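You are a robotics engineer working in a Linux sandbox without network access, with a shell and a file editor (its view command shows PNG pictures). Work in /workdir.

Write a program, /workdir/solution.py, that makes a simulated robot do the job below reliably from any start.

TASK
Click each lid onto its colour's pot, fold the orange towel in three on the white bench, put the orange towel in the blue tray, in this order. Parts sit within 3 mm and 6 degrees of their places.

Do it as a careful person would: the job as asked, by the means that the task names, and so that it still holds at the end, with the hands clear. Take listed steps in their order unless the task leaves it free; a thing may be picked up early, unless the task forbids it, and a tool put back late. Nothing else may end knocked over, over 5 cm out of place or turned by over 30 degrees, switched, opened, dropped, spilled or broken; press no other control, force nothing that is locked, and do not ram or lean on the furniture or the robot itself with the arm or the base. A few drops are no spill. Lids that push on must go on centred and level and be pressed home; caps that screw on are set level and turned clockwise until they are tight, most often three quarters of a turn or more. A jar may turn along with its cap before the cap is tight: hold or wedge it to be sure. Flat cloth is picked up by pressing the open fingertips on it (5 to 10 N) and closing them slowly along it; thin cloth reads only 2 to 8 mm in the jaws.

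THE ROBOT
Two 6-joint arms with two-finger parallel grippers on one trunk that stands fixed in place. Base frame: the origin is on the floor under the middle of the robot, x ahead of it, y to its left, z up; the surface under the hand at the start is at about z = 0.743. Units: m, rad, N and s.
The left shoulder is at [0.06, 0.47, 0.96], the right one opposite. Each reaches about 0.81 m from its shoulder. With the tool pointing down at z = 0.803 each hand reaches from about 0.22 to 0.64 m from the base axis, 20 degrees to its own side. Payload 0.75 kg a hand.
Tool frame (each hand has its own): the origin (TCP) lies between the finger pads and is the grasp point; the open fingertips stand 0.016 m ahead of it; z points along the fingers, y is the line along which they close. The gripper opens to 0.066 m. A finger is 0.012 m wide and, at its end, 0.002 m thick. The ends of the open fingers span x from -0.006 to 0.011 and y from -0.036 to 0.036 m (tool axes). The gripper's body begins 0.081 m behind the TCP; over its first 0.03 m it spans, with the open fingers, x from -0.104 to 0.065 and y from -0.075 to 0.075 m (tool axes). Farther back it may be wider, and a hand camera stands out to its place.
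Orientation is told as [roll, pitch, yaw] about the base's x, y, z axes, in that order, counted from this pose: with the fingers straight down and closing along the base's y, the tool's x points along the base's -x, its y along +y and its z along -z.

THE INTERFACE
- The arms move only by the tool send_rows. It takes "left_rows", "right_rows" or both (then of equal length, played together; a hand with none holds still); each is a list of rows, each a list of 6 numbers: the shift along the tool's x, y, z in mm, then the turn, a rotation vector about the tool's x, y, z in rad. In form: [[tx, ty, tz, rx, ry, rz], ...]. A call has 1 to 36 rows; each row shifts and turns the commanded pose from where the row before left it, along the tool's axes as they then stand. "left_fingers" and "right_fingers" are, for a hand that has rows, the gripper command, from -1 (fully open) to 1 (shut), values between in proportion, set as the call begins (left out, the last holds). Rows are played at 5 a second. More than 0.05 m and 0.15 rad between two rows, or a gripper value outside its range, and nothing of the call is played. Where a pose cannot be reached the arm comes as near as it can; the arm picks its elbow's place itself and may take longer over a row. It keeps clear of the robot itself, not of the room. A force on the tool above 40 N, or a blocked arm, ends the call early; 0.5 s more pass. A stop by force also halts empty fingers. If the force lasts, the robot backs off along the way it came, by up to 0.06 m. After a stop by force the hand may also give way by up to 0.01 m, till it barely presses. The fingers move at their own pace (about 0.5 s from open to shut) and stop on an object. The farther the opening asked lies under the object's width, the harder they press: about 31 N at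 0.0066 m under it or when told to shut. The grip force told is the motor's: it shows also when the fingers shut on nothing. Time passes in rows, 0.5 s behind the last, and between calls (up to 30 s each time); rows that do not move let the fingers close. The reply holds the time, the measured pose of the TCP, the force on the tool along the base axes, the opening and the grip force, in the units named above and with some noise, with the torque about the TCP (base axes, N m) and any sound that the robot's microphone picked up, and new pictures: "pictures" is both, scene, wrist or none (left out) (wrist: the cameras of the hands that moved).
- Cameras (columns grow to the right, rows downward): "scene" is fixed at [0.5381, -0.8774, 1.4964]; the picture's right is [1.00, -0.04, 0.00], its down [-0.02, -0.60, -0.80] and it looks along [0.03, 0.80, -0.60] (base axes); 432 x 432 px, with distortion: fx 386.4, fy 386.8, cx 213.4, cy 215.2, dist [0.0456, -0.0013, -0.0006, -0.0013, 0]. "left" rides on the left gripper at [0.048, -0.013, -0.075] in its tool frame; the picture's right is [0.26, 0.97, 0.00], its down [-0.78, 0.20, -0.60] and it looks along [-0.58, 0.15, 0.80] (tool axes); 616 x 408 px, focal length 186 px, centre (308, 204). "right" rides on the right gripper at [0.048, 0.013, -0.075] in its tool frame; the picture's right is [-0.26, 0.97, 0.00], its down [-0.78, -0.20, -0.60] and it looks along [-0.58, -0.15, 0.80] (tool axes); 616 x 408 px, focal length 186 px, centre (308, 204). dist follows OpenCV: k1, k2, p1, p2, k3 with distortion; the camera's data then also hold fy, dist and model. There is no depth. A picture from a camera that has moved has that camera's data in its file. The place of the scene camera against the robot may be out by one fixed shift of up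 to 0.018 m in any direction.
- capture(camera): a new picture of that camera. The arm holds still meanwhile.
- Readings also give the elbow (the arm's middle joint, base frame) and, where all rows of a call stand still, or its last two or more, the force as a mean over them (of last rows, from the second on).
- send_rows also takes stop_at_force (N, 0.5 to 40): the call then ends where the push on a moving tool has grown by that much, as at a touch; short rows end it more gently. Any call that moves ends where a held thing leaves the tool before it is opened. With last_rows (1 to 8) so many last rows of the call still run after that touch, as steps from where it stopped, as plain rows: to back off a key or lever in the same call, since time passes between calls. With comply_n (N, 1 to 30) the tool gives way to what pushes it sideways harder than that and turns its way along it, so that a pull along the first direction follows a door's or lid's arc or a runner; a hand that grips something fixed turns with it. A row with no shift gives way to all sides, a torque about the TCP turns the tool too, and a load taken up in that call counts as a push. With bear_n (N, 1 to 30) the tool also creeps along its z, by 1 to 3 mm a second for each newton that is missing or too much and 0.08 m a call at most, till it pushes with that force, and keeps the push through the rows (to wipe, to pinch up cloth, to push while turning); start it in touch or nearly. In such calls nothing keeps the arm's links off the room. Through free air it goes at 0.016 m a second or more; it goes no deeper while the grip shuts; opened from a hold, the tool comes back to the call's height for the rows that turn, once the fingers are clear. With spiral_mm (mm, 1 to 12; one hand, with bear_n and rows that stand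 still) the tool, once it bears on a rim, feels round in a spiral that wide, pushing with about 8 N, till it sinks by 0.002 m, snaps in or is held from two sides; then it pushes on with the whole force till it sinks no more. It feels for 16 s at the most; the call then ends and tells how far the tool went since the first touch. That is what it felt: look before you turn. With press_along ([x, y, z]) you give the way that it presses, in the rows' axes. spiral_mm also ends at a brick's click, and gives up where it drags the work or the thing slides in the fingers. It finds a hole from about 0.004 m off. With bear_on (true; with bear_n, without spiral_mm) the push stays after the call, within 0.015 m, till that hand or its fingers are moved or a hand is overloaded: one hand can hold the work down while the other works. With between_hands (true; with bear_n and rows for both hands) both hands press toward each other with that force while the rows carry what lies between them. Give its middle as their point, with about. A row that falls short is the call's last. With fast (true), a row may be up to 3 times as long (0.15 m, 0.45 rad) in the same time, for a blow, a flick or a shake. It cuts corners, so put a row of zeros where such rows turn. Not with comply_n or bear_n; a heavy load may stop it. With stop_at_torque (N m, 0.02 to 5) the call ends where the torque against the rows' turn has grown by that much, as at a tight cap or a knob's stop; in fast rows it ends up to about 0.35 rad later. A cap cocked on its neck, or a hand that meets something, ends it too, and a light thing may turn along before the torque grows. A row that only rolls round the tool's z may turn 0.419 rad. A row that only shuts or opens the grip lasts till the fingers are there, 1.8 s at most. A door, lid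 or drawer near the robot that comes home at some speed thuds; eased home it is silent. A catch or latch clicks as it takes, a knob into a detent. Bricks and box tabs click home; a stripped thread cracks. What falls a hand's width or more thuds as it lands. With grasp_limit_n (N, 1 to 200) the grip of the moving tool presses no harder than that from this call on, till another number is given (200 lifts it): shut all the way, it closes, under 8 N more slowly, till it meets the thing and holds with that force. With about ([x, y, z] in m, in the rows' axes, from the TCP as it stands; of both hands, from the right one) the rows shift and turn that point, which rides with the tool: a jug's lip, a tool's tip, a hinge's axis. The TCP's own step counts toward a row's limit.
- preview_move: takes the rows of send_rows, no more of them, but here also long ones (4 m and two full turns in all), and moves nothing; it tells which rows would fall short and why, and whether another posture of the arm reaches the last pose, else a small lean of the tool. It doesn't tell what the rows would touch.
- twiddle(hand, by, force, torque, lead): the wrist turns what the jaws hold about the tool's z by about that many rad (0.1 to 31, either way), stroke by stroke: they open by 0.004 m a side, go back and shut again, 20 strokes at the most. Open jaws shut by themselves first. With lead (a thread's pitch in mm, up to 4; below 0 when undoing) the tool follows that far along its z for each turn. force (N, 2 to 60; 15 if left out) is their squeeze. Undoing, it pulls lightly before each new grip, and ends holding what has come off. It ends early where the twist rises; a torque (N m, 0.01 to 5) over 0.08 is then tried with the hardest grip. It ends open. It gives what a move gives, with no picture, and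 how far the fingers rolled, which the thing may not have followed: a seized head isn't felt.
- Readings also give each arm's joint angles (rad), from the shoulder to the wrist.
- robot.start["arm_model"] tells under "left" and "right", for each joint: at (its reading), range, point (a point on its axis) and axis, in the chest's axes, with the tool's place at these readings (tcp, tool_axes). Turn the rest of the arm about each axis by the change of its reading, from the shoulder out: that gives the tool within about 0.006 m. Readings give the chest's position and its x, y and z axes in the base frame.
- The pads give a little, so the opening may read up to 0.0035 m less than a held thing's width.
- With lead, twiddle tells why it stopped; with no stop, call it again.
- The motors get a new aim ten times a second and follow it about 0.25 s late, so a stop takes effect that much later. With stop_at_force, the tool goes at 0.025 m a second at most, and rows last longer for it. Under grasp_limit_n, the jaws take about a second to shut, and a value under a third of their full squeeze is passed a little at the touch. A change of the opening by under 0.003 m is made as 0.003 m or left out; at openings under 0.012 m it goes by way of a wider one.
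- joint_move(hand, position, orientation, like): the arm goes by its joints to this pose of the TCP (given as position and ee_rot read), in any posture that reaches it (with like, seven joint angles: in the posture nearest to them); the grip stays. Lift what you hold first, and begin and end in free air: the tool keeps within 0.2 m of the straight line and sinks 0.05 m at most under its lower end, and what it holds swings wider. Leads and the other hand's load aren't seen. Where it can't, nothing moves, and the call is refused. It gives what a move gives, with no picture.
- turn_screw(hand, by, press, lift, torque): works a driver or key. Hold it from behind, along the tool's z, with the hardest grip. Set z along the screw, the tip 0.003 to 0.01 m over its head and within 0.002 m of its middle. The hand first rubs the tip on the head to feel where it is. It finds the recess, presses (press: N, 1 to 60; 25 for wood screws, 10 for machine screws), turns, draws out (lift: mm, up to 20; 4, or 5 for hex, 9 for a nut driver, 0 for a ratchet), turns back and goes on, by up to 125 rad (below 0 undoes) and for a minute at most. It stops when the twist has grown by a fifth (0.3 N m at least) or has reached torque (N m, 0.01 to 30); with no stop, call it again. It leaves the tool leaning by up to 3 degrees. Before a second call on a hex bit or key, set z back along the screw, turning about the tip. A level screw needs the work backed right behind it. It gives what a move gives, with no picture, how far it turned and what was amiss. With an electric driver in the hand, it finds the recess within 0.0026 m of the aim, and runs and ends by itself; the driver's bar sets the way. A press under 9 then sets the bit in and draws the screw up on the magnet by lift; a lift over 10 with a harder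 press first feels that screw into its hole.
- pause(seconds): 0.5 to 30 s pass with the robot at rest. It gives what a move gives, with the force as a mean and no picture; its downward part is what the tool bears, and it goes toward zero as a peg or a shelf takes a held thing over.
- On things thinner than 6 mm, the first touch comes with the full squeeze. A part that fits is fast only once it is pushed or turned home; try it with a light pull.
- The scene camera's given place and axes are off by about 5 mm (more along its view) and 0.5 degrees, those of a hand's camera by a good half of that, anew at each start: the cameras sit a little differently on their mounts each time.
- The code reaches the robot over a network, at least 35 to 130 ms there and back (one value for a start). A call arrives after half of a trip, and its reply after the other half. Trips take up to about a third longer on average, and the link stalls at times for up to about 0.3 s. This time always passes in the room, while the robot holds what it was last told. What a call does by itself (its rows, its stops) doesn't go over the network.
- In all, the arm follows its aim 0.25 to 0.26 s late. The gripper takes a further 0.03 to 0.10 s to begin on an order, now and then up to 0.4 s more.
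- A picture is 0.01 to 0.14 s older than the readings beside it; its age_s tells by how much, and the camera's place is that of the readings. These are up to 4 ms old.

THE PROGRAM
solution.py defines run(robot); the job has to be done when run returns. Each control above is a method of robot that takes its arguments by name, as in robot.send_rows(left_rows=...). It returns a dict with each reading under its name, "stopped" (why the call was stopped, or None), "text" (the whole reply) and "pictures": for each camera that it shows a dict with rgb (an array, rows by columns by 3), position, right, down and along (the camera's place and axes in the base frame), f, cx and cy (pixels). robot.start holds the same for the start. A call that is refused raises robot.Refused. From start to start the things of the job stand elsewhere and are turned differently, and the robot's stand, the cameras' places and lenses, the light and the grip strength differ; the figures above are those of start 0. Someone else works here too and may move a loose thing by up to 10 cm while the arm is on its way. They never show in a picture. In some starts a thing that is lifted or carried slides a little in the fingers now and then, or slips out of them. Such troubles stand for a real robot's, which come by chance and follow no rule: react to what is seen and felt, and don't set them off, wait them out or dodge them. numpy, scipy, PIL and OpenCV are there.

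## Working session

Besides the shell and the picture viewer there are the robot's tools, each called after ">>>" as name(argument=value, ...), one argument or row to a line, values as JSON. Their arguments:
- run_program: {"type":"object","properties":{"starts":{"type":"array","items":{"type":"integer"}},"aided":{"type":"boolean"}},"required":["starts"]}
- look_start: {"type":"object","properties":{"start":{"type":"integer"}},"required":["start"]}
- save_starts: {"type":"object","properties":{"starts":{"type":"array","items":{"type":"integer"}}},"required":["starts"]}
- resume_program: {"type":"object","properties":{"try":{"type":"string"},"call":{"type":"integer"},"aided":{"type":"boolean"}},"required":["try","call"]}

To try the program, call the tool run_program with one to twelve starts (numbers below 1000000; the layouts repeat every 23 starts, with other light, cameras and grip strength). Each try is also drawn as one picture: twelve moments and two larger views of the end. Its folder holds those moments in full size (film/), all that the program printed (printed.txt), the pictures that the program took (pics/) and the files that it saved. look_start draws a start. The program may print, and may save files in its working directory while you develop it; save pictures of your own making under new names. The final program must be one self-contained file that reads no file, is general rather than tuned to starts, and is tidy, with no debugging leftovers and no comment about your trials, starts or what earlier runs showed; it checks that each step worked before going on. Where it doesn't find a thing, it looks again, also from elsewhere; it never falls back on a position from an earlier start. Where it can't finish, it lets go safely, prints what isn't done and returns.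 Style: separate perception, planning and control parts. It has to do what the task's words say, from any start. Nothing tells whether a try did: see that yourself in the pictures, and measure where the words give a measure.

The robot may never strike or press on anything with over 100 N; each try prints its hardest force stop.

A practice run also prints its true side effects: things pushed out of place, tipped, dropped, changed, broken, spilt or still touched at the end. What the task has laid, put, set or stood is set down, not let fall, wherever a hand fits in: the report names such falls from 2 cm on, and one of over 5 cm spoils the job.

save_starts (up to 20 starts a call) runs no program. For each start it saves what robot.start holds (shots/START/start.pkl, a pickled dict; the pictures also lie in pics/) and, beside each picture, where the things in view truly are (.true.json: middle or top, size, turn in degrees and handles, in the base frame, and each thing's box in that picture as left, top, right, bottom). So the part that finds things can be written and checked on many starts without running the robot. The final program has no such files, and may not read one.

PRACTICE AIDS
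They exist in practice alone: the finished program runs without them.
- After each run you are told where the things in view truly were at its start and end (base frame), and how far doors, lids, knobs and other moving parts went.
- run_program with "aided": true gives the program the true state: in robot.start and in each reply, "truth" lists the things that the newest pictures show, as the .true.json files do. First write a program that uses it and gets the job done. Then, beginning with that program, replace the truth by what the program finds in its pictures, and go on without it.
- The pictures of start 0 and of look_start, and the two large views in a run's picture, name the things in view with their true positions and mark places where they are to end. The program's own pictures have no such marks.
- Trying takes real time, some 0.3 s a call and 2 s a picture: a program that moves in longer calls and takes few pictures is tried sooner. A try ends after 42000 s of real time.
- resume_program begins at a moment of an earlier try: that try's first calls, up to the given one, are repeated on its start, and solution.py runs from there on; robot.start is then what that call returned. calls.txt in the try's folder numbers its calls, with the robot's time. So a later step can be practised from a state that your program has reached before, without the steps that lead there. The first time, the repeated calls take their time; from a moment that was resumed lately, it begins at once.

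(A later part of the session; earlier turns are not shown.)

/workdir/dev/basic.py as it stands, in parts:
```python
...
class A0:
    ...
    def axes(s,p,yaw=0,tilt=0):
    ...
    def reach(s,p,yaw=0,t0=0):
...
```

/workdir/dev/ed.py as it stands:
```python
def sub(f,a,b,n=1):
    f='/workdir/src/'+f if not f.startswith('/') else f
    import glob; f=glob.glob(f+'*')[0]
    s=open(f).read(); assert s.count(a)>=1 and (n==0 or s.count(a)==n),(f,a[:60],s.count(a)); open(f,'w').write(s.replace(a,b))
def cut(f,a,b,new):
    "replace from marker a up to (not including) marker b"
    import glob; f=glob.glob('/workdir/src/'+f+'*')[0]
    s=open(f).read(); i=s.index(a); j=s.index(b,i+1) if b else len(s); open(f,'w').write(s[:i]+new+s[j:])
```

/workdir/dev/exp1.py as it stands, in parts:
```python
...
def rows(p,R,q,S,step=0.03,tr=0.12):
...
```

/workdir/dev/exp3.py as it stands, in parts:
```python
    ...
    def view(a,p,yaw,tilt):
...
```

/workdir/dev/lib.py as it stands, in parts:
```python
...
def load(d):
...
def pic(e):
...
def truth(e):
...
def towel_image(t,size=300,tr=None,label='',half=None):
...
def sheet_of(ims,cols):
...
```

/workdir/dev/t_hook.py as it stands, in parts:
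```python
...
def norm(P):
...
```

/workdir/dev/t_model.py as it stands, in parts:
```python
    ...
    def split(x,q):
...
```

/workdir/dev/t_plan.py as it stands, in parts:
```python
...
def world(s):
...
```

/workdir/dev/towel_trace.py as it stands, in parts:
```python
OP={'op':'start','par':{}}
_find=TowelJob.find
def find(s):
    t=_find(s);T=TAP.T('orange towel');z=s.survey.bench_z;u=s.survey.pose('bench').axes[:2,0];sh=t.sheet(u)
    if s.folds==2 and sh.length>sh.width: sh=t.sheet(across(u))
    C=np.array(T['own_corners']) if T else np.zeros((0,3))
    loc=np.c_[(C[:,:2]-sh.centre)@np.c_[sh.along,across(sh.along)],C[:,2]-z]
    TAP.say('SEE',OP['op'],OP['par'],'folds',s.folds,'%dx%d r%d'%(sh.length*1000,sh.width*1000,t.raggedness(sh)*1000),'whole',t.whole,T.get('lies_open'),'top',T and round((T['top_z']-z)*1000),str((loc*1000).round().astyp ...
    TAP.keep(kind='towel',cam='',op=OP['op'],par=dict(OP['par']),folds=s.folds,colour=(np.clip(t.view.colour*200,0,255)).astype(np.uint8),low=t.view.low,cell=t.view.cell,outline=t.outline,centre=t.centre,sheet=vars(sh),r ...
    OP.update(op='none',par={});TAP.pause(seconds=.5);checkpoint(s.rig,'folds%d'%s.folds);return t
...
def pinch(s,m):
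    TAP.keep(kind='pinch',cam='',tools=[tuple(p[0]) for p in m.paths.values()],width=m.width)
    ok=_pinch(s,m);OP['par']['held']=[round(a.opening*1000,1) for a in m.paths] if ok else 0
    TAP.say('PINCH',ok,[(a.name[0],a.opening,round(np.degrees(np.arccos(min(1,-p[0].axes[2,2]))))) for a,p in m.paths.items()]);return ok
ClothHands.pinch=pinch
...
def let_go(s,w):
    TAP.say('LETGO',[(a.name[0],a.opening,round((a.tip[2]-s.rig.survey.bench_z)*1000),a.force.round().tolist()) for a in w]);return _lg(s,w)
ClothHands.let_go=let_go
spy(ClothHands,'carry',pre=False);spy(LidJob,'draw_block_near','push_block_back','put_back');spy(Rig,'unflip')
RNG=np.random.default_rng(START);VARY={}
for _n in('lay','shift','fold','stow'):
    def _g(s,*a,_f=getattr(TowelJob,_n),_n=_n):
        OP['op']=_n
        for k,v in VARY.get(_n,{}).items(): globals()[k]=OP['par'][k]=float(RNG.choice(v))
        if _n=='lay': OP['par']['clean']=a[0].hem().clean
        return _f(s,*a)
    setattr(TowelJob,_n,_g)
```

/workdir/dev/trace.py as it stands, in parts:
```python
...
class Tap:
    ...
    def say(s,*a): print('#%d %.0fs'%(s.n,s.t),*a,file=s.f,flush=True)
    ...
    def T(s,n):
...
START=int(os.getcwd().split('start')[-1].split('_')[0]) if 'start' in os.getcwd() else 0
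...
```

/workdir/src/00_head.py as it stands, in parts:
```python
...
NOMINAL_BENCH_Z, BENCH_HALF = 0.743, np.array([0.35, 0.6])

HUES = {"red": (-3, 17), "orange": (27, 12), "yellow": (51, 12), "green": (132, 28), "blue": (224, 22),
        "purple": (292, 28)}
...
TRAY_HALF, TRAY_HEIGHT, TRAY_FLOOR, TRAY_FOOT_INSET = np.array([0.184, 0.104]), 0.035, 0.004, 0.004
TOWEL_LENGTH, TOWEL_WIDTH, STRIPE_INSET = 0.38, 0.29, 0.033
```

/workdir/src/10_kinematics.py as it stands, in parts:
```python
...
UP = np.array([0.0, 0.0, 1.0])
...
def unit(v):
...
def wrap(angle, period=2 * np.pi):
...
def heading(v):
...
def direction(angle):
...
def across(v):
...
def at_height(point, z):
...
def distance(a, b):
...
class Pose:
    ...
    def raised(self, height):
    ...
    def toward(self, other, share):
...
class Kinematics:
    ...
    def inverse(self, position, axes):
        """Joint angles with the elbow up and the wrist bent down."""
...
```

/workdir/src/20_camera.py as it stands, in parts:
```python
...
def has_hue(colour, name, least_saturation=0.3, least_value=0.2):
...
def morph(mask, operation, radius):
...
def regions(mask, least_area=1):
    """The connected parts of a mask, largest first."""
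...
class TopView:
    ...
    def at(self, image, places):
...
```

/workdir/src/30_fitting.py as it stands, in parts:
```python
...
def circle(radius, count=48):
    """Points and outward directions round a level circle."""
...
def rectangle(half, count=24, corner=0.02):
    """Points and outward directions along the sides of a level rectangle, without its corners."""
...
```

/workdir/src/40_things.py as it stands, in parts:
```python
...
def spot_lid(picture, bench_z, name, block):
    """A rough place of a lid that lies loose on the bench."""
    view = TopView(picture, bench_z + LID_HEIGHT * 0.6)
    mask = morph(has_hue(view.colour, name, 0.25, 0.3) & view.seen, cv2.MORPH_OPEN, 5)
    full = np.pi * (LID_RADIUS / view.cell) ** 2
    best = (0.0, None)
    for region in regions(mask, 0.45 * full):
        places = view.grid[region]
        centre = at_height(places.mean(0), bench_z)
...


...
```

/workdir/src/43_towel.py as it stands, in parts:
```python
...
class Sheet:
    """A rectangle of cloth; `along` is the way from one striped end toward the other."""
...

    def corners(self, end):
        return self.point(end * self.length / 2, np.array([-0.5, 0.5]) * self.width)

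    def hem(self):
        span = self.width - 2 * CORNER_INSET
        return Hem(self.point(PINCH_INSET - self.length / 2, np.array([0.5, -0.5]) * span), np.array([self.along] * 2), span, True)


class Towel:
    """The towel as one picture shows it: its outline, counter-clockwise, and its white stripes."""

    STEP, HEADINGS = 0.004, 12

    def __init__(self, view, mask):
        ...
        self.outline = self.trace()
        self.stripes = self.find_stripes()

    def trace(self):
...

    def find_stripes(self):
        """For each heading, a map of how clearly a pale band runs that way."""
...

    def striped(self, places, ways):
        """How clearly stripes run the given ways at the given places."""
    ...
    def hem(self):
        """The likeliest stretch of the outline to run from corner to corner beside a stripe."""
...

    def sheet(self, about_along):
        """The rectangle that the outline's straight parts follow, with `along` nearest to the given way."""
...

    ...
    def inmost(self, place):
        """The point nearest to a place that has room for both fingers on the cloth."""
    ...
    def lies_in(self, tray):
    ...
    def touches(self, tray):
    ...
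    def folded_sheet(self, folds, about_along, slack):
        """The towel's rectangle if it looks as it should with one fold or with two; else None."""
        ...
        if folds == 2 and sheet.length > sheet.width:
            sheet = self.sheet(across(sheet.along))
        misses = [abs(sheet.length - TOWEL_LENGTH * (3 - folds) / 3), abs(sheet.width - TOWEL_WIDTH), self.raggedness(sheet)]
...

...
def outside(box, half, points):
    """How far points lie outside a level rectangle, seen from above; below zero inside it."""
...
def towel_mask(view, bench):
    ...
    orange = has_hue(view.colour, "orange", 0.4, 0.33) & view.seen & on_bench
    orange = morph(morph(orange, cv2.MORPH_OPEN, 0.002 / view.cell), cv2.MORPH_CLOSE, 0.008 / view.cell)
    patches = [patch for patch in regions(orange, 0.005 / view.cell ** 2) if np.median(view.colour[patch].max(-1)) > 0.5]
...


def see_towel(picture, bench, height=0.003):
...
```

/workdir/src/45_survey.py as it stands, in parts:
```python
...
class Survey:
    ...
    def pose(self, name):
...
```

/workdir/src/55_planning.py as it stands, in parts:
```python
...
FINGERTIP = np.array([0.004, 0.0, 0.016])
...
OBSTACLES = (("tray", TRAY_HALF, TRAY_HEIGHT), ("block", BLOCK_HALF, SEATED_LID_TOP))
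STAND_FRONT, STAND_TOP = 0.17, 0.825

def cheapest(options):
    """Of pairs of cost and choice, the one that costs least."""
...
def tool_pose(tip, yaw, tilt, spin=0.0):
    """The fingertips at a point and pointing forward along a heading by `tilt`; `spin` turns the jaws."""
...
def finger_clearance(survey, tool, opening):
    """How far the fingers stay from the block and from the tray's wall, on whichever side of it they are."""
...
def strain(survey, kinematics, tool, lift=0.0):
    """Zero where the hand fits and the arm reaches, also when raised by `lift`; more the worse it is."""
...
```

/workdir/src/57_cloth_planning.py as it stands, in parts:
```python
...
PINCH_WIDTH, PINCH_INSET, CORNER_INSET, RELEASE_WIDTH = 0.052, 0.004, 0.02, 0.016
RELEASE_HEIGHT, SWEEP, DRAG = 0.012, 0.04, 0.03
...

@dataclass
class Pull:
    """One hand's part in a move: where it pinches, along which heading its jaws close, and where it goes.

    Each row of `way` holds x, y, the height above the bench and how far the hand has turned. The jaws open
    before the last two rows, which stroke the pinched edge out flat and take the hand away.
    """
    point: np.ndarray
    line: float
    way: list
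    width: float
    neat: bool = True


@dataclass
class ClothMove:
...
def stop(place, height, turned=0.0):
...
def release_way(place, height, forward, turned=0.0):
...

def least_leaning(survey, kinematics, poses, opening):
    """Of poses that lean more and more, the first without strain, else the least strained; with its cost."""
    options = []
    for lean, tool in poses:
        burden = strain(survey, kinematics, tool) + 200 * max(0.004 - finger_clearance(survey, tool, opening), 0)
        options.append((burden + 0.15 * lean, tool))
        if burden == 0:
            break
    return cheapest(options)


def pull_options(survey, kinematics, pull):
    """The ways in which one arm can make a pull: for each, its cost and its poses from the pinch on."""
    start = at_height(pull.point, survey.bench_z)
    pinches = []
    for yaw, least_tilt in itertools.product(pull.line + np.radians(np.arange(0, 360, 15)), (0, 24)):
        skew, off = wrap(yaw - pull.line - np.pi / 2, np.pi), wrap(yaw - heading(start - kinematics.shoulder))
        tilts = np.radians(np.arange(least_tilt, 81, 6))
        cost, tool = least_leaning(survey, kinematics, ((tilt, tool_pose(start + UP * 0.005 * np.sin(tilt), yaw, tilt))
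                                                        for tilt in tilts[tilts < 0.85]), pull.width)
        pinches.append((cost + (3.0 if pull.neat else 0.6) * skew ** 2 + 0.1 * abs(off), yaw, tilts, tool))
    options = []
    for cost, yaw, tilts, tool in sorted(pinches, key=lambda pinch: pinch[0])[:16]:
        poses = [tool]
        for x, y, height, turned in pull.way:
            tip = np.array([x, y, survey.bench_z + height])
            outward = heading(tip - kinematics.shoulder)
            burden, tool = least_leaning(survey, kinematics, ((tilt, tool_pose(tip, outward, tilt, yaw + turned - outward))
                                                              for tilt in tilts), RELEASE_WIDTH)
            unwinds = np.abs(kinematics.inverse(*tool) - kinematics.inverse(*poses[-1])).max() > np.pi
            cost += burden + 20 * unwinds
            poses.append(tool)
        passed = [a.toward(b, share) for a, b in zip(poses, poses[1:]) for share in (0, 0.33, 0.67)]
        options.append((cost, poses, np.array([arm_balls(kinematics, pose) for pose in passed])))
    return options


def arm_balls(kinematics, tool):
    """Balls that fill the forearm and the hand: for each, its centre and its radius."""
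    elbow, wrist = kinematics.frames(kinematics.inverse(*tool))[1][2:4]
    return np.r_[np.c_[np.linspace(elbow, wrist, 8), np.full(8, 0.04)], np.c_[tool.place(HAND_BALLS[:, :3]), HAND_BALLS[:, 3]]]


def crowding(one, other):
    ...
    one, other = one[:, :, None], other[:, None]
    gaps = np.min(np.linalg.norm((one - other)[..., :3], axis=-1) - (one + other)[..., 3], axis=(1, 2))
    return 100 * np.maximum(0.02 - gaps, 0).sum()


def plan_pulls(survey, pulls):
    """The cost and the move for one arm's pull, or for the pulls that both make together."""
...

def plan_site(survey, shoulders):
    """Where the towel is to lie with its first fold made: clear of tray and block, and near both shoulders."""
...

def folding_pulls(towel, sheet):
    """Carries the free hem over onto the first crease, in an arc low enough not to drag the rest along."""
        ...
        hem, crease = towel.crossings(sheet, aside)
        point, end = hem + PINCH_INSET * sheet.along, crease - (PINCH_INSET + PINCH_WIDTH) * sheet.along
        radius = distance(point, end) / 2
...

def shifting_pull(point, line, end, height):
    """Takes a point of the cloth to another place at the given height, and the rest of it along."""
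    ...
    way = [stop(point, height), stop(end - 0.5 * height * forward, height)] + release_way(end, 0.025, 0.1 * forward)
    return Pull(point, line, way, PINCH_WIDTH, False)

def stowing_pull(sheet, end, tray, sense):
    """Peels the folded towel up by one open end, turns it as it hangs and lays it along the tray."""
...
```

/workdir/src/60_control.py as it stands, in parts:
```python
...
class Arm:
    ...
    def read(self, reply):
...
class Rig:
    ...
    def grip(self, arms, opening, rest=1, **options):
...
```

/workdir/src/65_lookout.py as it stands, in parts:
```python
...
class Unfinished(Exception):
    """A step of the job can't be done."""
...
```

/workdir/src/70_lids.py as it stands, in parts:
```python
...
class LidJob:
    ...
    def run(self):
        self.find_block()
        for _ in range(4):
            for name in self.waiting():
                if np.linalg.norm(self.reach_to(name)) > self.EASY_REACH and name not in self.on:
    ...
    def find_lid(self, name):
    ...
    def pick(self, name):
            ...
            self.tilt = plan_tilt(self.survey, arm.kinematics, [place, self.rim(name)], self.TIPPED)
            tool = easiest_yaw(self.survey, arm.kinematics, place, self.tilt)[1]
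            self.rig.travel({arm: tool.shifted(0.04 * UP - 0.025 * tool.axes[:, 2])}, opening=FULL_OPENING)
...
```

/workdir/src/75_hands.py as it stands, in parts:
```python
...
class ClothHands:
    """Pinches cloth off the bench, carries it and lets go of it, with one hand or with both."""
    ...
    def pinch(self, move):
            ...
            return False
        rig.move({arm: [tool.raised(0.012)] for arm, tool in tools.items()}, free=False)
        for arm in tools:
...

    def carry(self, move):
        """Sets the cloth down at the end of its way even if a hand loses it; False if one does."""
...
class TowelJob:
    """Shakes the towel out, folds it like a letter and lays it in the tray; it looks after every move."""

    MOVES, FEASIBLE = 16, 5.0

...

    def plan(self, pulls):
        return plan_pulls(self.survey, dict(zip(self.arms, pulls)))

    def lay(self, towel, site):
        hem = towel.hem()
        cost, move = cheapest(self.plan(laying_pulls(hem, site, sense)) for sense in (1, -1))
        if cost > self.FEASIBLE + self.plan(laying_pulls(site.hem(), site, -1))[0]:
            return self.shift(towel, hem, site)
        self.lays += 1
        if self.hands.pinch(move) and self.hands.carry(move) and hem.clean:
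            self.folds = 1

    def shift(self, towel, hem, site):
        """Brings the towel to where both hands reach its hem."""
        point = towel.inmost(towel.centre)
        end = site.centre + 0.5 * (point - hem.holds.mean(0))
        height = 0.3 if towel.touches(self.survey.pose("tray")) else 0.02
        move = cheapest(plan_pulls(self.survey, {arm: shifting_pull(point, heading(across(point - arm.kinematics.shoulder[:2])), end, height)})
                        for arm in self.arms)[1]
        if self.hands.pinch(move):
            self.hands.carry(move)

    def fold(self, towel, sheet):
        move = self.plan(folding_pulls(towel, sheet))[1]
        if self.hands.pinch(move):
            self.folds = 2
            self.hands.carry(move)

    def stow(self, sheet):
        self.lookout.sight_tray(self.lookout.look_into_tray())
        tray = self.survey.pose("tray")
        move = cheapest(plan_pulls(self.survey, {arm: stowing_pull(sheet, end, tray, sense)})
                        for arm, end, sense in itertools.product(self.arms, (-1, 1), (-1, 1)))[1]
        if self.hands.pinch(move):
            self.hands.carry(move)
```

View /workdir/view/a.jpg

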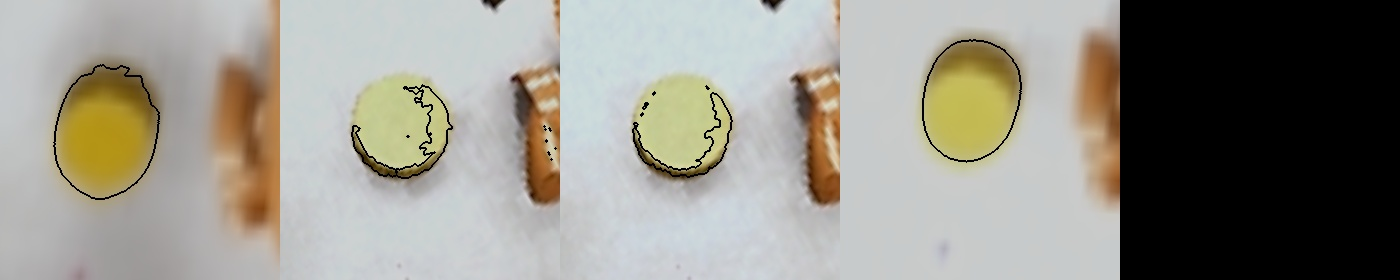

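```bash
cd /workdir/dev && python - <<'E'
from ed import *
sub('00','"orange": (27, 12), "yellow": (51, 12)','"orange": (31, 17), "yellow": (58, 19)')
sub('40','''    mask = morph(has_hue(view.colour, name, 0.25, 0.3) & view.seen, cv2.MORPH_OPEN, 5)
''','''    masks = [morph(has_hue(view.colour, name, least, 0.3) & view.seen, cv2.MORPH_OPEN, 5) for least in (0.25, 0.14)]
''')
sub('40','for region in regions(mask, 0.45 * full):','for region in itertools.chain(*[regions(mask, 0.45 * full) for mask in masks]):')
sub('70','''        for _ in range(4):
            place = self.find_lid(name)''','''        for attempt in range(4):
            place = self.find_lid(name)''')
sub('70','arm.kinematics, place, self.tilt)[1]','arm.kinematics, place, abs(self.tilt - 0.2 * attempt))[1]')
cut('43','@dataclass\nclass Hem','@dataclass\nclass Sheet','''@dataclass
class Hold:
    """One point or two by which to lift the towel, and the way into the cloth at each.

    `span` is the length of cloth between them and `drop` how far it will hang down. A hold is `clean` if it
    takes the two corners of a hem that lies out straight and whole.
    """
    points: np.ndarray
    inward: np.ndarray
    span: float
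    drop: float
    clean: bool = False


''')
cut('43','\n    def hem(self):\n        span','\n\nclass Towel','')
sub('43','''        self.stripes = self.find_stripes()
''','''        self.inward, self.bend, self.corners = self.find_corners()
        self.stripes = self.find_stripes()
''')
sub('43','''    def find_stripes(self):''','''    def find_corners(self):
        """Along the outline, the way into the cloth and how sharply it bends; and where it bends most."""
        points = self.outline
        before, after = unit(points - np.roll(points, 6, 0)), unit(np.roll(points, -6, 0) - points)
        bend = np.arctan2(np.sum(across(before) * after, 1), np.sum(before * after, 1))
        peaks = np.flatnonzero(bend == ndimage.maximum_filter1d(bend, 9, mode="wrap"))
        return across(unit(before + after)), bend, peaks[bend[peaks] >= min(0.45, np.median(bend[peaks]))]

    def find_stripes(self):''')
cut('43','    def hem(self)','    def sheet(','''    def hems(self):
        """Holds on the stretches of the outline that run from corner to corner beside a stripe, the best first."""
        points, count = self.outline, len(self.outline)
        beside = np.max([self.striped(points + depth * self.inward, across(self.inward) + slant * self.inward)
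                         for depth in np.arange(0.008, 0.05, 0.003) for slant in (-0.2, 0.2)], 0)
        options = []
        for ends in map(list, itertools.permutations(self.corners, 2)):
            stretch = (ends[0] + np.arange((ends[1] - ends[0]) % count + 1)) % count
            length, chord = len(stretch) * self.STEP / TOWEL_WIDTH, distance(*points[ends]) / TOWEL_WIDTH
            trust = beside[stretch].mean()
            merit = length * (trust - 0.5) + 0.5 * chord - 4 * max(length - 1.04, 0) + 0.15 * np.minimum(self.bend[ends], 1.5).sum()
            if chord > 0.55 and length < 1.2 and trust > TRUST:
                options.append((-merit, stretch, trust))
        holds, used = [], np.zeros(count, bool)
        for _, stretch, trust in sorted(options, key=lambda option: option[0]):
            if not used[stretch[1:-1]].any():
                used[stretch] = True
                holds.append(self.hem_hold(stretch, trust))
                holds[-1].trust = trust
        return holds

    def hem_hold(self, stretch, trust):
        ends, inset = stretch[[0, -1]], round(CORNER_INSET / self.STEP)
        chord = self.outline[ends[1]] - self.outline[ends[0]]
        span, drop = min(len(stretch) * self.STEP, TOWEL_WIDTH) - 2 * CORNER_INSET, TOWEL_LENGTH - PINCH_INSET - PINCH_WIDTH / 2
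        inward = across(unit([chord, chord]))
        points = self.outline[stretch[[inset, -1 - inset]]] + PINCH_INSET * inward
        on_cloth = self.view.at(self.depth, points + PINCH_WIDTH / 2 * inward).min() > 0.006
        if abs(np.linalg.norm(chord) - TOWEL_WIDTH) < 0.025 and trust > 0.8 and on_cloth:
            return Hold(points, inward, span, drop, True)
        return self.corner_hold(ends, span, drop)

    def corner_hold(self, corners, span, drop):
        return Hold(self.outline[corners] + TIP_INSET * self.inward[corners], self.inward[corners], span, drop)

    def diagonals(self):
        """A hold on two corners that lie so far apart that they must be opposite ones, if there are such."""
        ends = max(map(list, itertools.combinations(self.corners, 2)), key=lambda pair: distance(*self.outline[pair]))
        span = min(distance(*self.outline[ends]), TOWEL_DIAGONAL) - 2 * CORNER_INSET
        return [self.corner_hold(ends, span, TOWEL_DIAGONAL / 2)] if span > TOWEL_LENGTH else []

    def tips(self, origin):
        """Holds on single corners of the outline, the farthest from a place first."""
        order = np.argsort(-np.linalg.norm(self.outline[self.corners] - origin, axis=1))
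        return [self.corner_hold([corner], 0.0, TOWEL_DIAGONAL - 2 * CORNER_INSET) for corner in self.corners[order[:3]]]

''')
sub('00','TOWEL_LENGTH, TOWEL_WIDTH, STRIPE_INSET = 0.38, 0.29, 0.033\n','TOWEL_LENGTH, TOWEL_WIDTH, TOWEL_DIAGONAL, STRIPE_INSET = 0.38, 0.29, 0.478, 0.033\nTRUST, TIP_INSET = 0.3, 0.014\n')
E
cat > t_hem.py <<'E'
from lib import *
import os
def states(runs):
    for r in runs:
        for d in sorted(glob.glob('../runs/%s_start*'%r)):
            last=None
            for e in load(d):
                if e['kind']=='pic': last=e
                if e['kind']=='towel' and len(e['C']): yield d.split('start')[1]+'#%d'%e['n']+e['op'][:3],last,e['z']
def old():
    for n,e in pickle.load(open('towels.pkl','rb'))[:16]: yield n+'sta',e,min(p[2] for p in truth(e)['orange towel']['own_corners'])-.001
if __name__=='__main__':
    ims=[];rows=[]
    for name,e,z in itertools.chain(old(),states(sys.argv[1:])):
        C=np.array(truth(e)['orange towel']['own_corners'])[:,:2];t=see_towel(pic(e),Pose(np.array([.57,0,z]),np.eye(3)));H=t.hems()
        if not H:
            if 'sta' in name: print('none',name)
            continue
        h=H[0];err=min(max(distance(h.points[0],C[a]),distance(h.points[1],C[b])) for a,b in((0,1),(1,0),(2,3),(3,2)))
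        if h.clean and err<.04: continue
        im,px=towel_image(t,170,C.tolist(),'%s t%.2f e%d'%(name,h.trust,err*1000));cv2.line(im,px(h.points[0]),px(h.points[1]),(0,160,0));rows.append((h.trust,err,im))
    rows.sort(key=lambda r:r[0]);print([(round(float(a),2),round(b*1000)) for a,b,_ in rows]);sheet_of([r[2] for r in rows if r[1]>.055 or r[0]<.6],10)
E
python t_hem.py 018
```

```text
[(0.31, 182), (0.32, 94), (0.32, 189), (0.35, 44), (0.35, 142), (0.37, 13), (0.39, 83), (0.4, 24), (0.41, 168), (0.44, 100), (0.45, 117), (0.49, 97), (0.5, 87), (0.51, 22), (0.53, 12), (0.53, 21), (0.53, 81), (0.54, 52), (0.55, 88), (0.58, 79), (0.6, 109), (0.6, 80), (0.61, 15), (0.62, 18), (0.62, 127), (0.63, 18), (0.64, 92), (0.66, 49), (0.7, 21), (0.73, 19), (0.74, 23), (0.75, 100), (0.76, 96), (0.78, 26), (0.81, 24), (0.81, 60), (0.82, 33), (0.84, 18), (0.84, 29), (0.84, 81), (0.84, 21), (0.85, 33), (0.87, 82), (0.88, 22), (0.9, 18), (0.9, 24), (0.91, 15), (0.91, 17), (0.92, 45), (0.92, 26), (0.93, 71), (0.93, 17), (0.93, 38), (0.93, 19), (0.95, 18), (0.95, 22), (0.95, 21), (0.95, 99), (0.95, 17), (0.96, 16), (0.96, 43), (0.97, 17), (0.97, 18), (0.97, 17), (0.98, 35), (0.98, 37), (0.99, 16), (0.99, 20), (1.0, 63), (1.0, 65), (1.0, 18), (1.0, 20), (1.0, 24)]
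```

View /workdir/view/a.jpg

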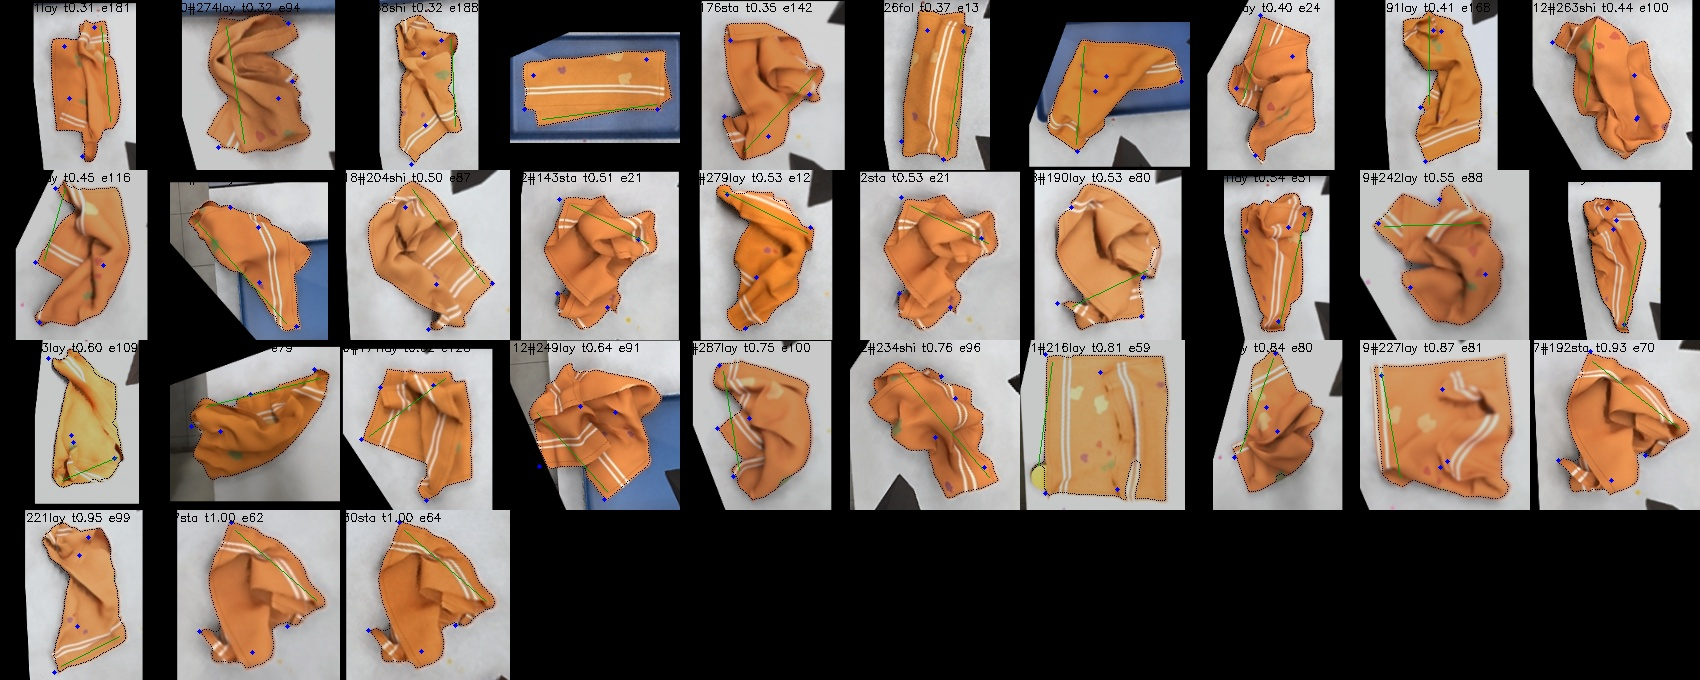

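```bash
cd /workdir/dev && python - <<'E'
from ed import *
sub('00','TRUST, TIP_INSET = 0.3, 0.014','TIP_INSET = 0.014')
sub('43','def hems(self):','def hems(self, least_trust):');sub('43','trust > TRUST','trust > least_trust');sub('43','                holds[-1].trust = trust\n','')
sub('43','MORPH_CLOSE, 0.008','MORPH_CLOSE, 0.012')
sub('55','STAND_FRONT, STAND_TOP = 0.17, 0.825','STAND_FRONT, STAND_TOP = 0.18, 0.835')
cut('57','def least_leaning(','def arm_balls(','''def least_leaning(survey, kinematics, poses, opening):
    """Of poses that lean more and more, the first without strain, else the least strained; with its strain."""
    options = []
    for tool in poses:
        options.append((strain(survey, kinematics, tool) + 200 * max(0.004 - finger_clearance(survey, tool, opening), 0), tool))
        if options[-1][0] == 0:
            break
    return cheapest(options)


def pinch_options(survey, kinematics, pull):
    """The best poses for a pinch: for each, its cost, its heading and the tilts allowed from there on."""
    start, pinches = at_height(pull.point, survey.bench_z), []
    for yaw, least_tilt in itertools.product(pull.line + np.radians(np.arange(0, 360, 15)), (0, 24)):
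        tilts = np.radians(np.arange(least_tilt, 81, 6))
        cost, tool = least_leaning(survey, kinematics, (tool_pose(start, yaw, tilt) for tilt in tilts[tilts < 0.75]), pull.width)
        tips = tool.place(FINGERTIP + np.outer([-0.5, 0.5], [0, pull.width, 0]))
        cost += 200 * max(outside(survey.pose("bench"), BENCH_HALF, tips).max() + 0.002, 0)
        cost += (3.0 if pull.neat else 0.6) * wrap(yaw - pull.line - np.pi / 2, np.pi) ** 2 + 0.6 * (1 + tool.axes[2, 2])
        pinches.append((cost + 0.05 * abs(wrap(yaw - heading(start - kinematics.shoulder))), yaw, tilts, tool))
    return sorted(pinches, key=lambda pinch: pinch[0])[:16]


def pull_options(survey, kinematics, pull):
    """The ways in which one arm can make a pull: for each, its cost, its poses and the room that it takes."""
    options = []
    for cost, yaw, tilts, tool in pinch_options(survey, kinematics, pull):
        poses, worst = [tool], 0.0
        for x, y, height, turned in pull.way:
            tip = np.array([x, y, survey.bench_z + height])
            outward = heading(tip - kinematics.shoulder)
            tools = (tool_pose(tip, outward, tilt, yaw + turned - outward) for tilt in tilts)
            burden, tool = least_leaning(survey, kinematics, tools, RELEASE_WIDTH)
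            unwinds = np.abs(kinematics.inverse(*tool) - kinematics.inverse(*poses[-1])).max() > np.pi
            worst = max(worst, 0.5 * burden + 20 * unwinds)
            poses.append(tool)
        passed = [a.toward(b, share) for a, b in zip(poses, poses[1:]) for share in (0, 0.33, 0.67)]
        options.append((cost + worst, poses, np.array([arm_balls(kinematics, pose) for pose in passed])))
    return options


''')
sub('57','''    gaps = np.min(np.linalg.norm((one - other)[..., :3], axis=-1) - (one + other)[..., 3], axis=(1, 2))
    return 100 * np.maximum(0.02 - gaps, 0).sum()''','''    return 100 * max(0.02 - np.min(np.linalg.norm((one - other)[..., :3], axis=-1) - (one + other)[..., 3]), 0)''')
cut('57','def plan_site(','def folding_pulls(','''def plan_site(survey, shoulders, length, width):
    """A rectangle on the bench for the towel: back from the edge, clear of tray and block, near both shoulders."""
    bench = survey.pose("bench")
    edge = rectangle(np.array([length / 2 + 0.02, width / 2]), 10, 0)[0]
    options = []
    for margin, aside in itertools.product(np.arange(0.05, 0.11, 0.01), np.arange(-0.4, 0.4, 0.005)):
        site = Sheet(bench.place([margin + length / 2 - BENCH_HALF[0], aside, 0])[:2], bench.axes[:2, 0], length, width)
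        points = np.c_[site.point(*edge.T[:2]), np.full(len(edge), survey.bench_z)]
        gaps = [outside(survey.pose(name), half, points).min() for name, half, _ in OBSTACLES if name in survey]
        reaches = [np.linalg.norm(site.corners(1) - shoulder[:2], axis=1).min() for shoulder in shoulders]
        cost = sum(max(reach - 0.5, 0) ** 2 + 6 * max(reach - 0.7, 0) for reach in reaches) + 1.5 * abs(margin - 0.08)
        cost += sum(0.3 * max(0.08 - gap, 0) + 2 * max(0.055 - gap, 0) + 30 * max(0.02 - gap, 0) for gap in gaps)
        options.append((cost, site))
    return cheapest(options)[1]


def laying_pulls(hold, site, sense, fold):
    """Lifts the towel till it hangs and draws it out along the site; with `fold`, the last third is then laid back.

    `sense` tells which of the hold's points goes to the site's right; that pull comes first.
    """
    points, lines = hold.points[::sense], hold.inward[::sense]
    facing = across(points[1] - points[0]) if len(points) == 2 else lines[0]
    turned = wrap(heading(-site.along) - heading(facing))
    profile = [(-DRAG - 0.01, min(hold.drop + 0.08, 0.48)), (-DRAG, hold.drop)]
    if fold:
        profile += [(hold.drop - 0.043, 0.1), (site.length - 0.013, 0.1), (site.length - 0.06, 0.06)]
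        end, forward = TOWEL_LENGTH * 4 / 3 - hold.drop + 0.006, -site.along
    else:
        profile += [(site.length - 0.06, 0.07)]
        end, forward = site.length - 0.02, 0.6 * site.along
    pulls = []
    for point, line, aside in zip(points, lines, np.array([-0.5, 0.5]) * hold.span):
        foot = site.point(-site.length / 2, aside)
        way = [stop(point, 0.09), stop((point + foot) / 2, 0.8 * hold.drop, turned / 2)]
        way += [stop(foot + ahead * site.along, height, turned) for ahead, height in profile]
        way += release_way(foot + end * site.along, RELEASE_HEIGHT, forward, turned)
        pulls.append(Pull(point, heading(line), way, PINCH_WIDTH, hold.clean))
    return pulls


''')
sub('57','crease - (PINCH_INSET + PINCH_WIDTH) *','crease - (PINCH_INSET + PINCH_WIDTH - 0.008) *')
sub('43','''    def corners(self, end):''','''    def turned(self, quarters):
        """The same rectangle with `along` turned by so many right angles."""
        sides = (self.width, self.length) if quarters % 2 else (self.length, self.width)
        return Sheet(self.centre, direction(heading(self.along) + quarters * np.pi / 2), *sides)

    def corners(self, end):''')
sub('43','sheet = self.sheet(across(sheet.along))','sheet = sheet.turned(1)')
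cut('75','        rig.move({arm: [tool.raised(0.012)]','    def carry(','''        if self.touch_down(tools):
            rig.grip(tools, 0.0)
        for arm in tools:
            arm.push = np.zeros(3)
        rig.move({arm: [tool.raised(0.025)] for arm, tool in tools.items()})
        if all(arm.holds_cloth for arm in tools):
            return True
        self.let_go({arm: [tool.raised(0.08)] for arm, tool in tools.items()})
        return False

    def touch_down(self, tools):
        """Lets the hands sink under a light push till they rest on something."""
        for arm in tools:
            arm.push = -UP * self.PRESS
        heights = {arm: 0.017 for arm in tools}
        for _ in range(6):
            if not self.rig.move({arm: [tool.raised(heights[arm] - 0.0006)] for arm, tool in tools.items()}, free=False):
                return False
            before, heights = heights, {arm: max(arm.pose.position[2] - tool.position[2], -0.01) for arm, tool in tools.items()}
            if all(before[arm] - heights[arm] < 0.0015 and before[arm] < 0.017 for arm in tools):
                break
        return True

''')
cut('75','    MOVES, FEASIBLE','    def find(','''    MOVES, FEASIBLE = 30, 2.5

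    def __init__(self, lookout):
        self.lookout, self.rig, self.survey = lookout, lookout.rig, lookout.survey
        self.hands, self.arms = ClothHands(self.rig), (self.rig.right, self.rig.left)
        self.folds, self.slack = 0, 0.018
        self.released, self.area_to_beat, self.shifted, self.misses = None, 0.0, False, 0

    def run(self):
        for _ in range(self.MOVES):
            towel = self.find()
            sheet = self.folds and towel.folded_sheet(self.folds, self.survey.pose("bench").axes[:2, 0], self.slack)
            if not sheet:
                self.slack += 0.003 * bool(self.folds)
                self.folds = 0
                self.spread(towel)
            elif self.folds == 1:
                self.fold(towel, sheet)
            elif towel.lies_in(self.survey.pose("tray")):
                return
            else:
                self.stow(sheet)
        raise Unfinished("the towel is not in the tray" if self.folds == 2 else "the towel is neither folded nor in the tray")

''')
cut('75','    def plan(self','    def stow(','''    def plan(self, pulls):
        """One pull goes to either arm; of two, the one that ends farther right goes to the right arm."""
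        if len(pulls) == 1:
            return cheapest(plan_pulls(self.survey, {arm: pulls[0]}) for arm in self.arms)
        return plan_pulls(self.survey, dict(zip(self.arms, sorted(pulls, key=lambda pull: pull.way[-1][1]))))

    def site(self, length, width):
        return plan_site(self.survey, [arm.kinematics.shoulder for arm in self.arms], length, width)

    def perform(self, move):
        """False if the pinch missed."""
        self.misses = 0 if self.hands.pinch(move) else self.misses + 1
        if not self.misses:
            self.hands.carry(move)
            self.released = np.mean([arm.tip[:2] for arm in move.paths], axis=0)
        return not self.misses

    def spread(self, towel):
        """One move toward a flat towel. Drawn out by one corner it shows the opposite one, drawn out by those two
        it shows its hems, and drawn out by a hem it lies flat."""
        gaining = towel.area > self.area_to_beat and self.misses < 3
        hems = towel.hems(0.5 if self.released is None else 0.68) if gaining else []
        tips = towel.tips(towel.centre if self.released is None else self.released)
        for holds in (hems, towel.diagonals() if self.misses < 3 else [], tips[self.misses // 4:]):
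            cost, move, folds = self.plan_lay(holds)
            if cost < self.FEASIBLE:
                if self.perform(move):
                    self.folds, self.shifted = folds, False
                    self.area_to_beat = min(1.1 * towel.area, 0.55 * TOWEL_LENGTH * TOWEL_WIDTH) if holds is hems else 0.0
                return
            if holds and not self.shifted:
                return self.shift(towel, holds[0].points.mean(0))
        self.shift(towel, towel.centre)

    def plan_lay(self, holds):
        """The cost, the move and the number of folds that it makes, for the first hold that can be laid out."""
        site = self.site(TOWEL_LENGTH * 2 / 3, TOWEL_WIDTH)
        choices = [(hold, [site], 1) for hold in holds if hold.clean and hold.inward[0] @ site.along > 0]
        for hold in holds:
            if len(hold.points) == 1:
                site, quarters = self.site(0.15, hold.drop + 0.02), (1, 3)
            else:
                site, quarters = self.site(hold.drop, max(hold.span + 2 * CORNER_INSET, TOWEL_WIDTH)), (0, 2) if hold.span > TOWEL_WIDTH else (0,)
            choices.append((hold, [site.turned(quarter) for quarter in quarters], 0))
        for hold, sites, folds in choices:
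            cost, move = cheapest(self.plan(laying_pulls(hold, site, sense, folds))
                                  for site in sites for sense in (1, -1)[:len(hold.points)])
            if cost < self.FEASIBLE:
                return cost, move, folds
        return np.inf, None, 0

    def shift(self, towel, wanted):
        """Slides the towel, or lifts it out of the tray, so that a wanted part of it comes within easy reach."""
        tray, goal = self.survey.pose("tray"), self.site(TOWEL_LENGTH * 2 / 3, TOWEL_WIDTH).centre
        height = 0.3 if towel.touches(tray) else 0.02
        points = [towel.inmost(towel.centre + offset[:2]) for offset in [np.zeros(2), *circle(0.08, 6)[0]]]
        plans = [self.plan([shifting_pull(point, goal + 0.5 * (towel.centre - wanted) + point - towel.centre, height)]) for point in points]
        move = cheapest((cost + 5 * distance(point, towel.centre), move) for point, (cost, move) in zip(points, plans))[1]
        self.shifted = self.perform(move)

    def fold(self, towel, sheet):
        cost, move = self.plan(folding_pulls(towel, sheet))
        if cost > self.FEASIBLE or self.misses > 2:
            self.folds = 0
        elif self.perform(move):
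            self.folds = 2

''')
cut('75','        move = cheapest(plan_pulls(self.survey, {arm: stowing','\n\n\n','''        self.perform(cheapest(self.plan([stowing_pull(sheet, end, tray, sense)]) for end in (-1, 1) for sense in (-1, 1))[1])''')
sub('57','def shifting_pull(point, line, end','def shifting_pull(point, end');sub('57','Pull(point, line, way, PINCH_WIDTH, False)','Pull(point, heading(forward), way, PINCH_WIDTH, False)')
s=open('towel_trace.py').read()
s=s[:s.index("RNG=")]+'''RNG=np.random.default_rng(START);VARY={}
for _n in('spread','shift','fold','stow'):
    def _g(s,*a,_f=getattr(TowelJob,_n),_n=_n):
        OP['op']=_n
        for k,v in VARY.get(_n,{}).items():
            globals()[k]=OP['par'][k]=float(RNG.choice(v))
            if k=='PRESS': ClothHands.PRESS=PRESS
        return _f(s,*a)
    setattr(TowelJob,_n,_g)
_pl=TowelJob.plan_lay
def plan_lay(s,holds):
    r=_pl(s,holds)
    if holds:
        h=holds[0];k='cone' if len(h.points)==1 else 'diag' if h.span>.3 else 'LAY' if r[2] else 'hem';TAP.say('PLAN',k,len(holds),round(r[0],2),h.points.round(3).tolist(),round(h.span,3))
        if r[1]: OP['op']=k;OP['site']=vars(s.site(TOWEL_LENGTH*2/3,TOWEL_WIDTH))
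    return r
TowelJob.plan_lay=plan_lay
_td=ClothHands.touch_down
def touch_down(s,tools):
    n=TAP.n;r=_td(s,tools);OP['par']['touch']=[(round((a.tip[2]-s.rig.survey.bench_z)*1000),round(a.force[2]),round(float(np.degrees(a.pose.axes[2,1])),1)) for a in tools];TAP.say('TOUCH',TAP.n-n,OP['par']['touch']);return r
ClothHands.touch_down=touch_down
'''
s=s.replace("tray=s.survey","site=OP.get('site'),tray=s.survey").replace("    TAP.say('LETGO'","    OP['par'].setdefault('op',[a.opening*1000 for a in w]);OP['par']['z']=[round((a.tip[2]-s.rig.survey.bench_z)*1000) for a in w];TAP.say('LETGO'")
s=s.replace("    TAP.say('PINCH'","    OP['par']['tilt']=[round(np.degrees(np.arccos(min(1,-p[0].axes[2,2])))) for p in m.paths.values()];TAP.say('PINCH'")
open('towel_trace.py','w').write(s)
E
cat > t_job.py <<'E'
"dry run of the spreading decisions on saved states"
from t_plan import *
from t_hem import states,old
import types,collections
def job(s):
    S,arms=world(s);J=TowelJob(types.SimpleNamespace(rig=types.SimpleNamespace(right=arms[0],left=arms[1]),survey=S));J.log=[]
    J.perform=lambda m:J.log.append('DO '+' '.join(a.name[0]+'%d'%np.degrees(np.arccos(min(1,-p[0].axes[2,2]))) for a,p in m.paths.items()))
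    pl=J.plan_lay;pp=J.plan;J.c=[]
    def p(x): r=pp(x);J.c.append(r[0]);return r
    def f(h):
        J.c=[];r=pl(h)
        if h: J.log.append('%s %.1f'%('cone' if len(h[0].points)==1 else 'diag' if h[0].span>.3 else 'LAY' if r[2] else 'hem',min(J.c)))
        return r
    J.plan_lay=f;J.plan=p;return J
if __name__=='__main__':
  import re
  for i,(name,e,z) in enumerate(itertools.chain(old(),states(sys.argv[1:]))):
    if i>=16 and i%5: continue
    J=job(int(re.match(r'\d+',name)[0]));t=see_towel(pic(e),J.survey.pose('bench'));t0=time.time()
    if 'sta' not in name: J.released=t.centre
    J.spread(t);print(name,*J.log,'%.1f %.0fs'%(min(J.c),time.time()-t0),end=' | ',flush=True)
E
python t_job.py 018
```

```text
10sta hem 0.3 DO r0 l29 0.3 1s | 12sta hem 36.6 DO r24 0.0 3s | 15sta hem 0.3 DO r0 l24 0.3 1s | 19sta hem 0.3 DO r24 l29 0.3 1s | 22sta hem 20.1 DO l0 0.0 3s | 4sta hem 1.4 DO r0 l42 1.4 1s | 5sta hem 0.3 DO r0 l36 0.3 1s | 7sta hem 17.7 DO r24 0.0 3s | 23sta hem 0.7 DO r24 l0 0.7 1s | 27sta hem 1.6 DO r0 l42 1.6 1s | 30sta hem 18.1 DO r24 0.0 3s | 33sta hem 0.4 DO r0 l29 0.4 1s | 36sta hem 0.9 DO r36 l36 0.9 1s | 37sta hem 0.1 DO r0 l18 0.1 1s | 41sta hem 6.5 DO r29 0.1 3s | 44sta hem 0.3 DO r24 l24 0.3 1s | 0#208lay hem 3.8 DO l0 0.0 3s | 0#249lay hem 4.6 DO l0 0.0 3s | 10#228lay LAY 0.1 DO r0 l0 0.1 1s | 10#303lay cone 1.5 DO l42 1.5 1s | 12#203lay hem 3.2 DO r29 0.0 3s | 12#278lay cone 5.9 DO r18 0.0 5s | 14#226fol cone 0.1 DO l0 0.1 2s | 18#204shi cone 0.1 DO l6 0.1 1s | 18#285lay LAY 1.5 DO r0 l0 1.5 1s | 19#247fol cone 0.1 DO l0 0.1 1s | 19#324lay hem 0.4 DO r0 l0 0.4 1s | 2#195lay hem 8.0 DO r0 0.0 3s | 2#230lay hem 8.1 DO r0 0.0 3s | 21#231lay LAY 1.8 DO r42 l0 1.8 1s | 21#294fol hem 11.3 DO r0 0.0 3s | 4#221lay cone 0.1 DO l0 0.1 1s | 4#297lay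 hem 0.2 DO r0 l0 0.2 1s | 5#193lay hem 8.1 DO l0 0.0 3s | 5#228lay hem 7.8 DO l0 0.0 3s | 7#242lay hem 4.7 DO r0 0.0 3s | 9#171lay hem 8.7 DO r6 0.0 2s | 9#242lay cone 1.1 DO l0 1.1 1s | 
```

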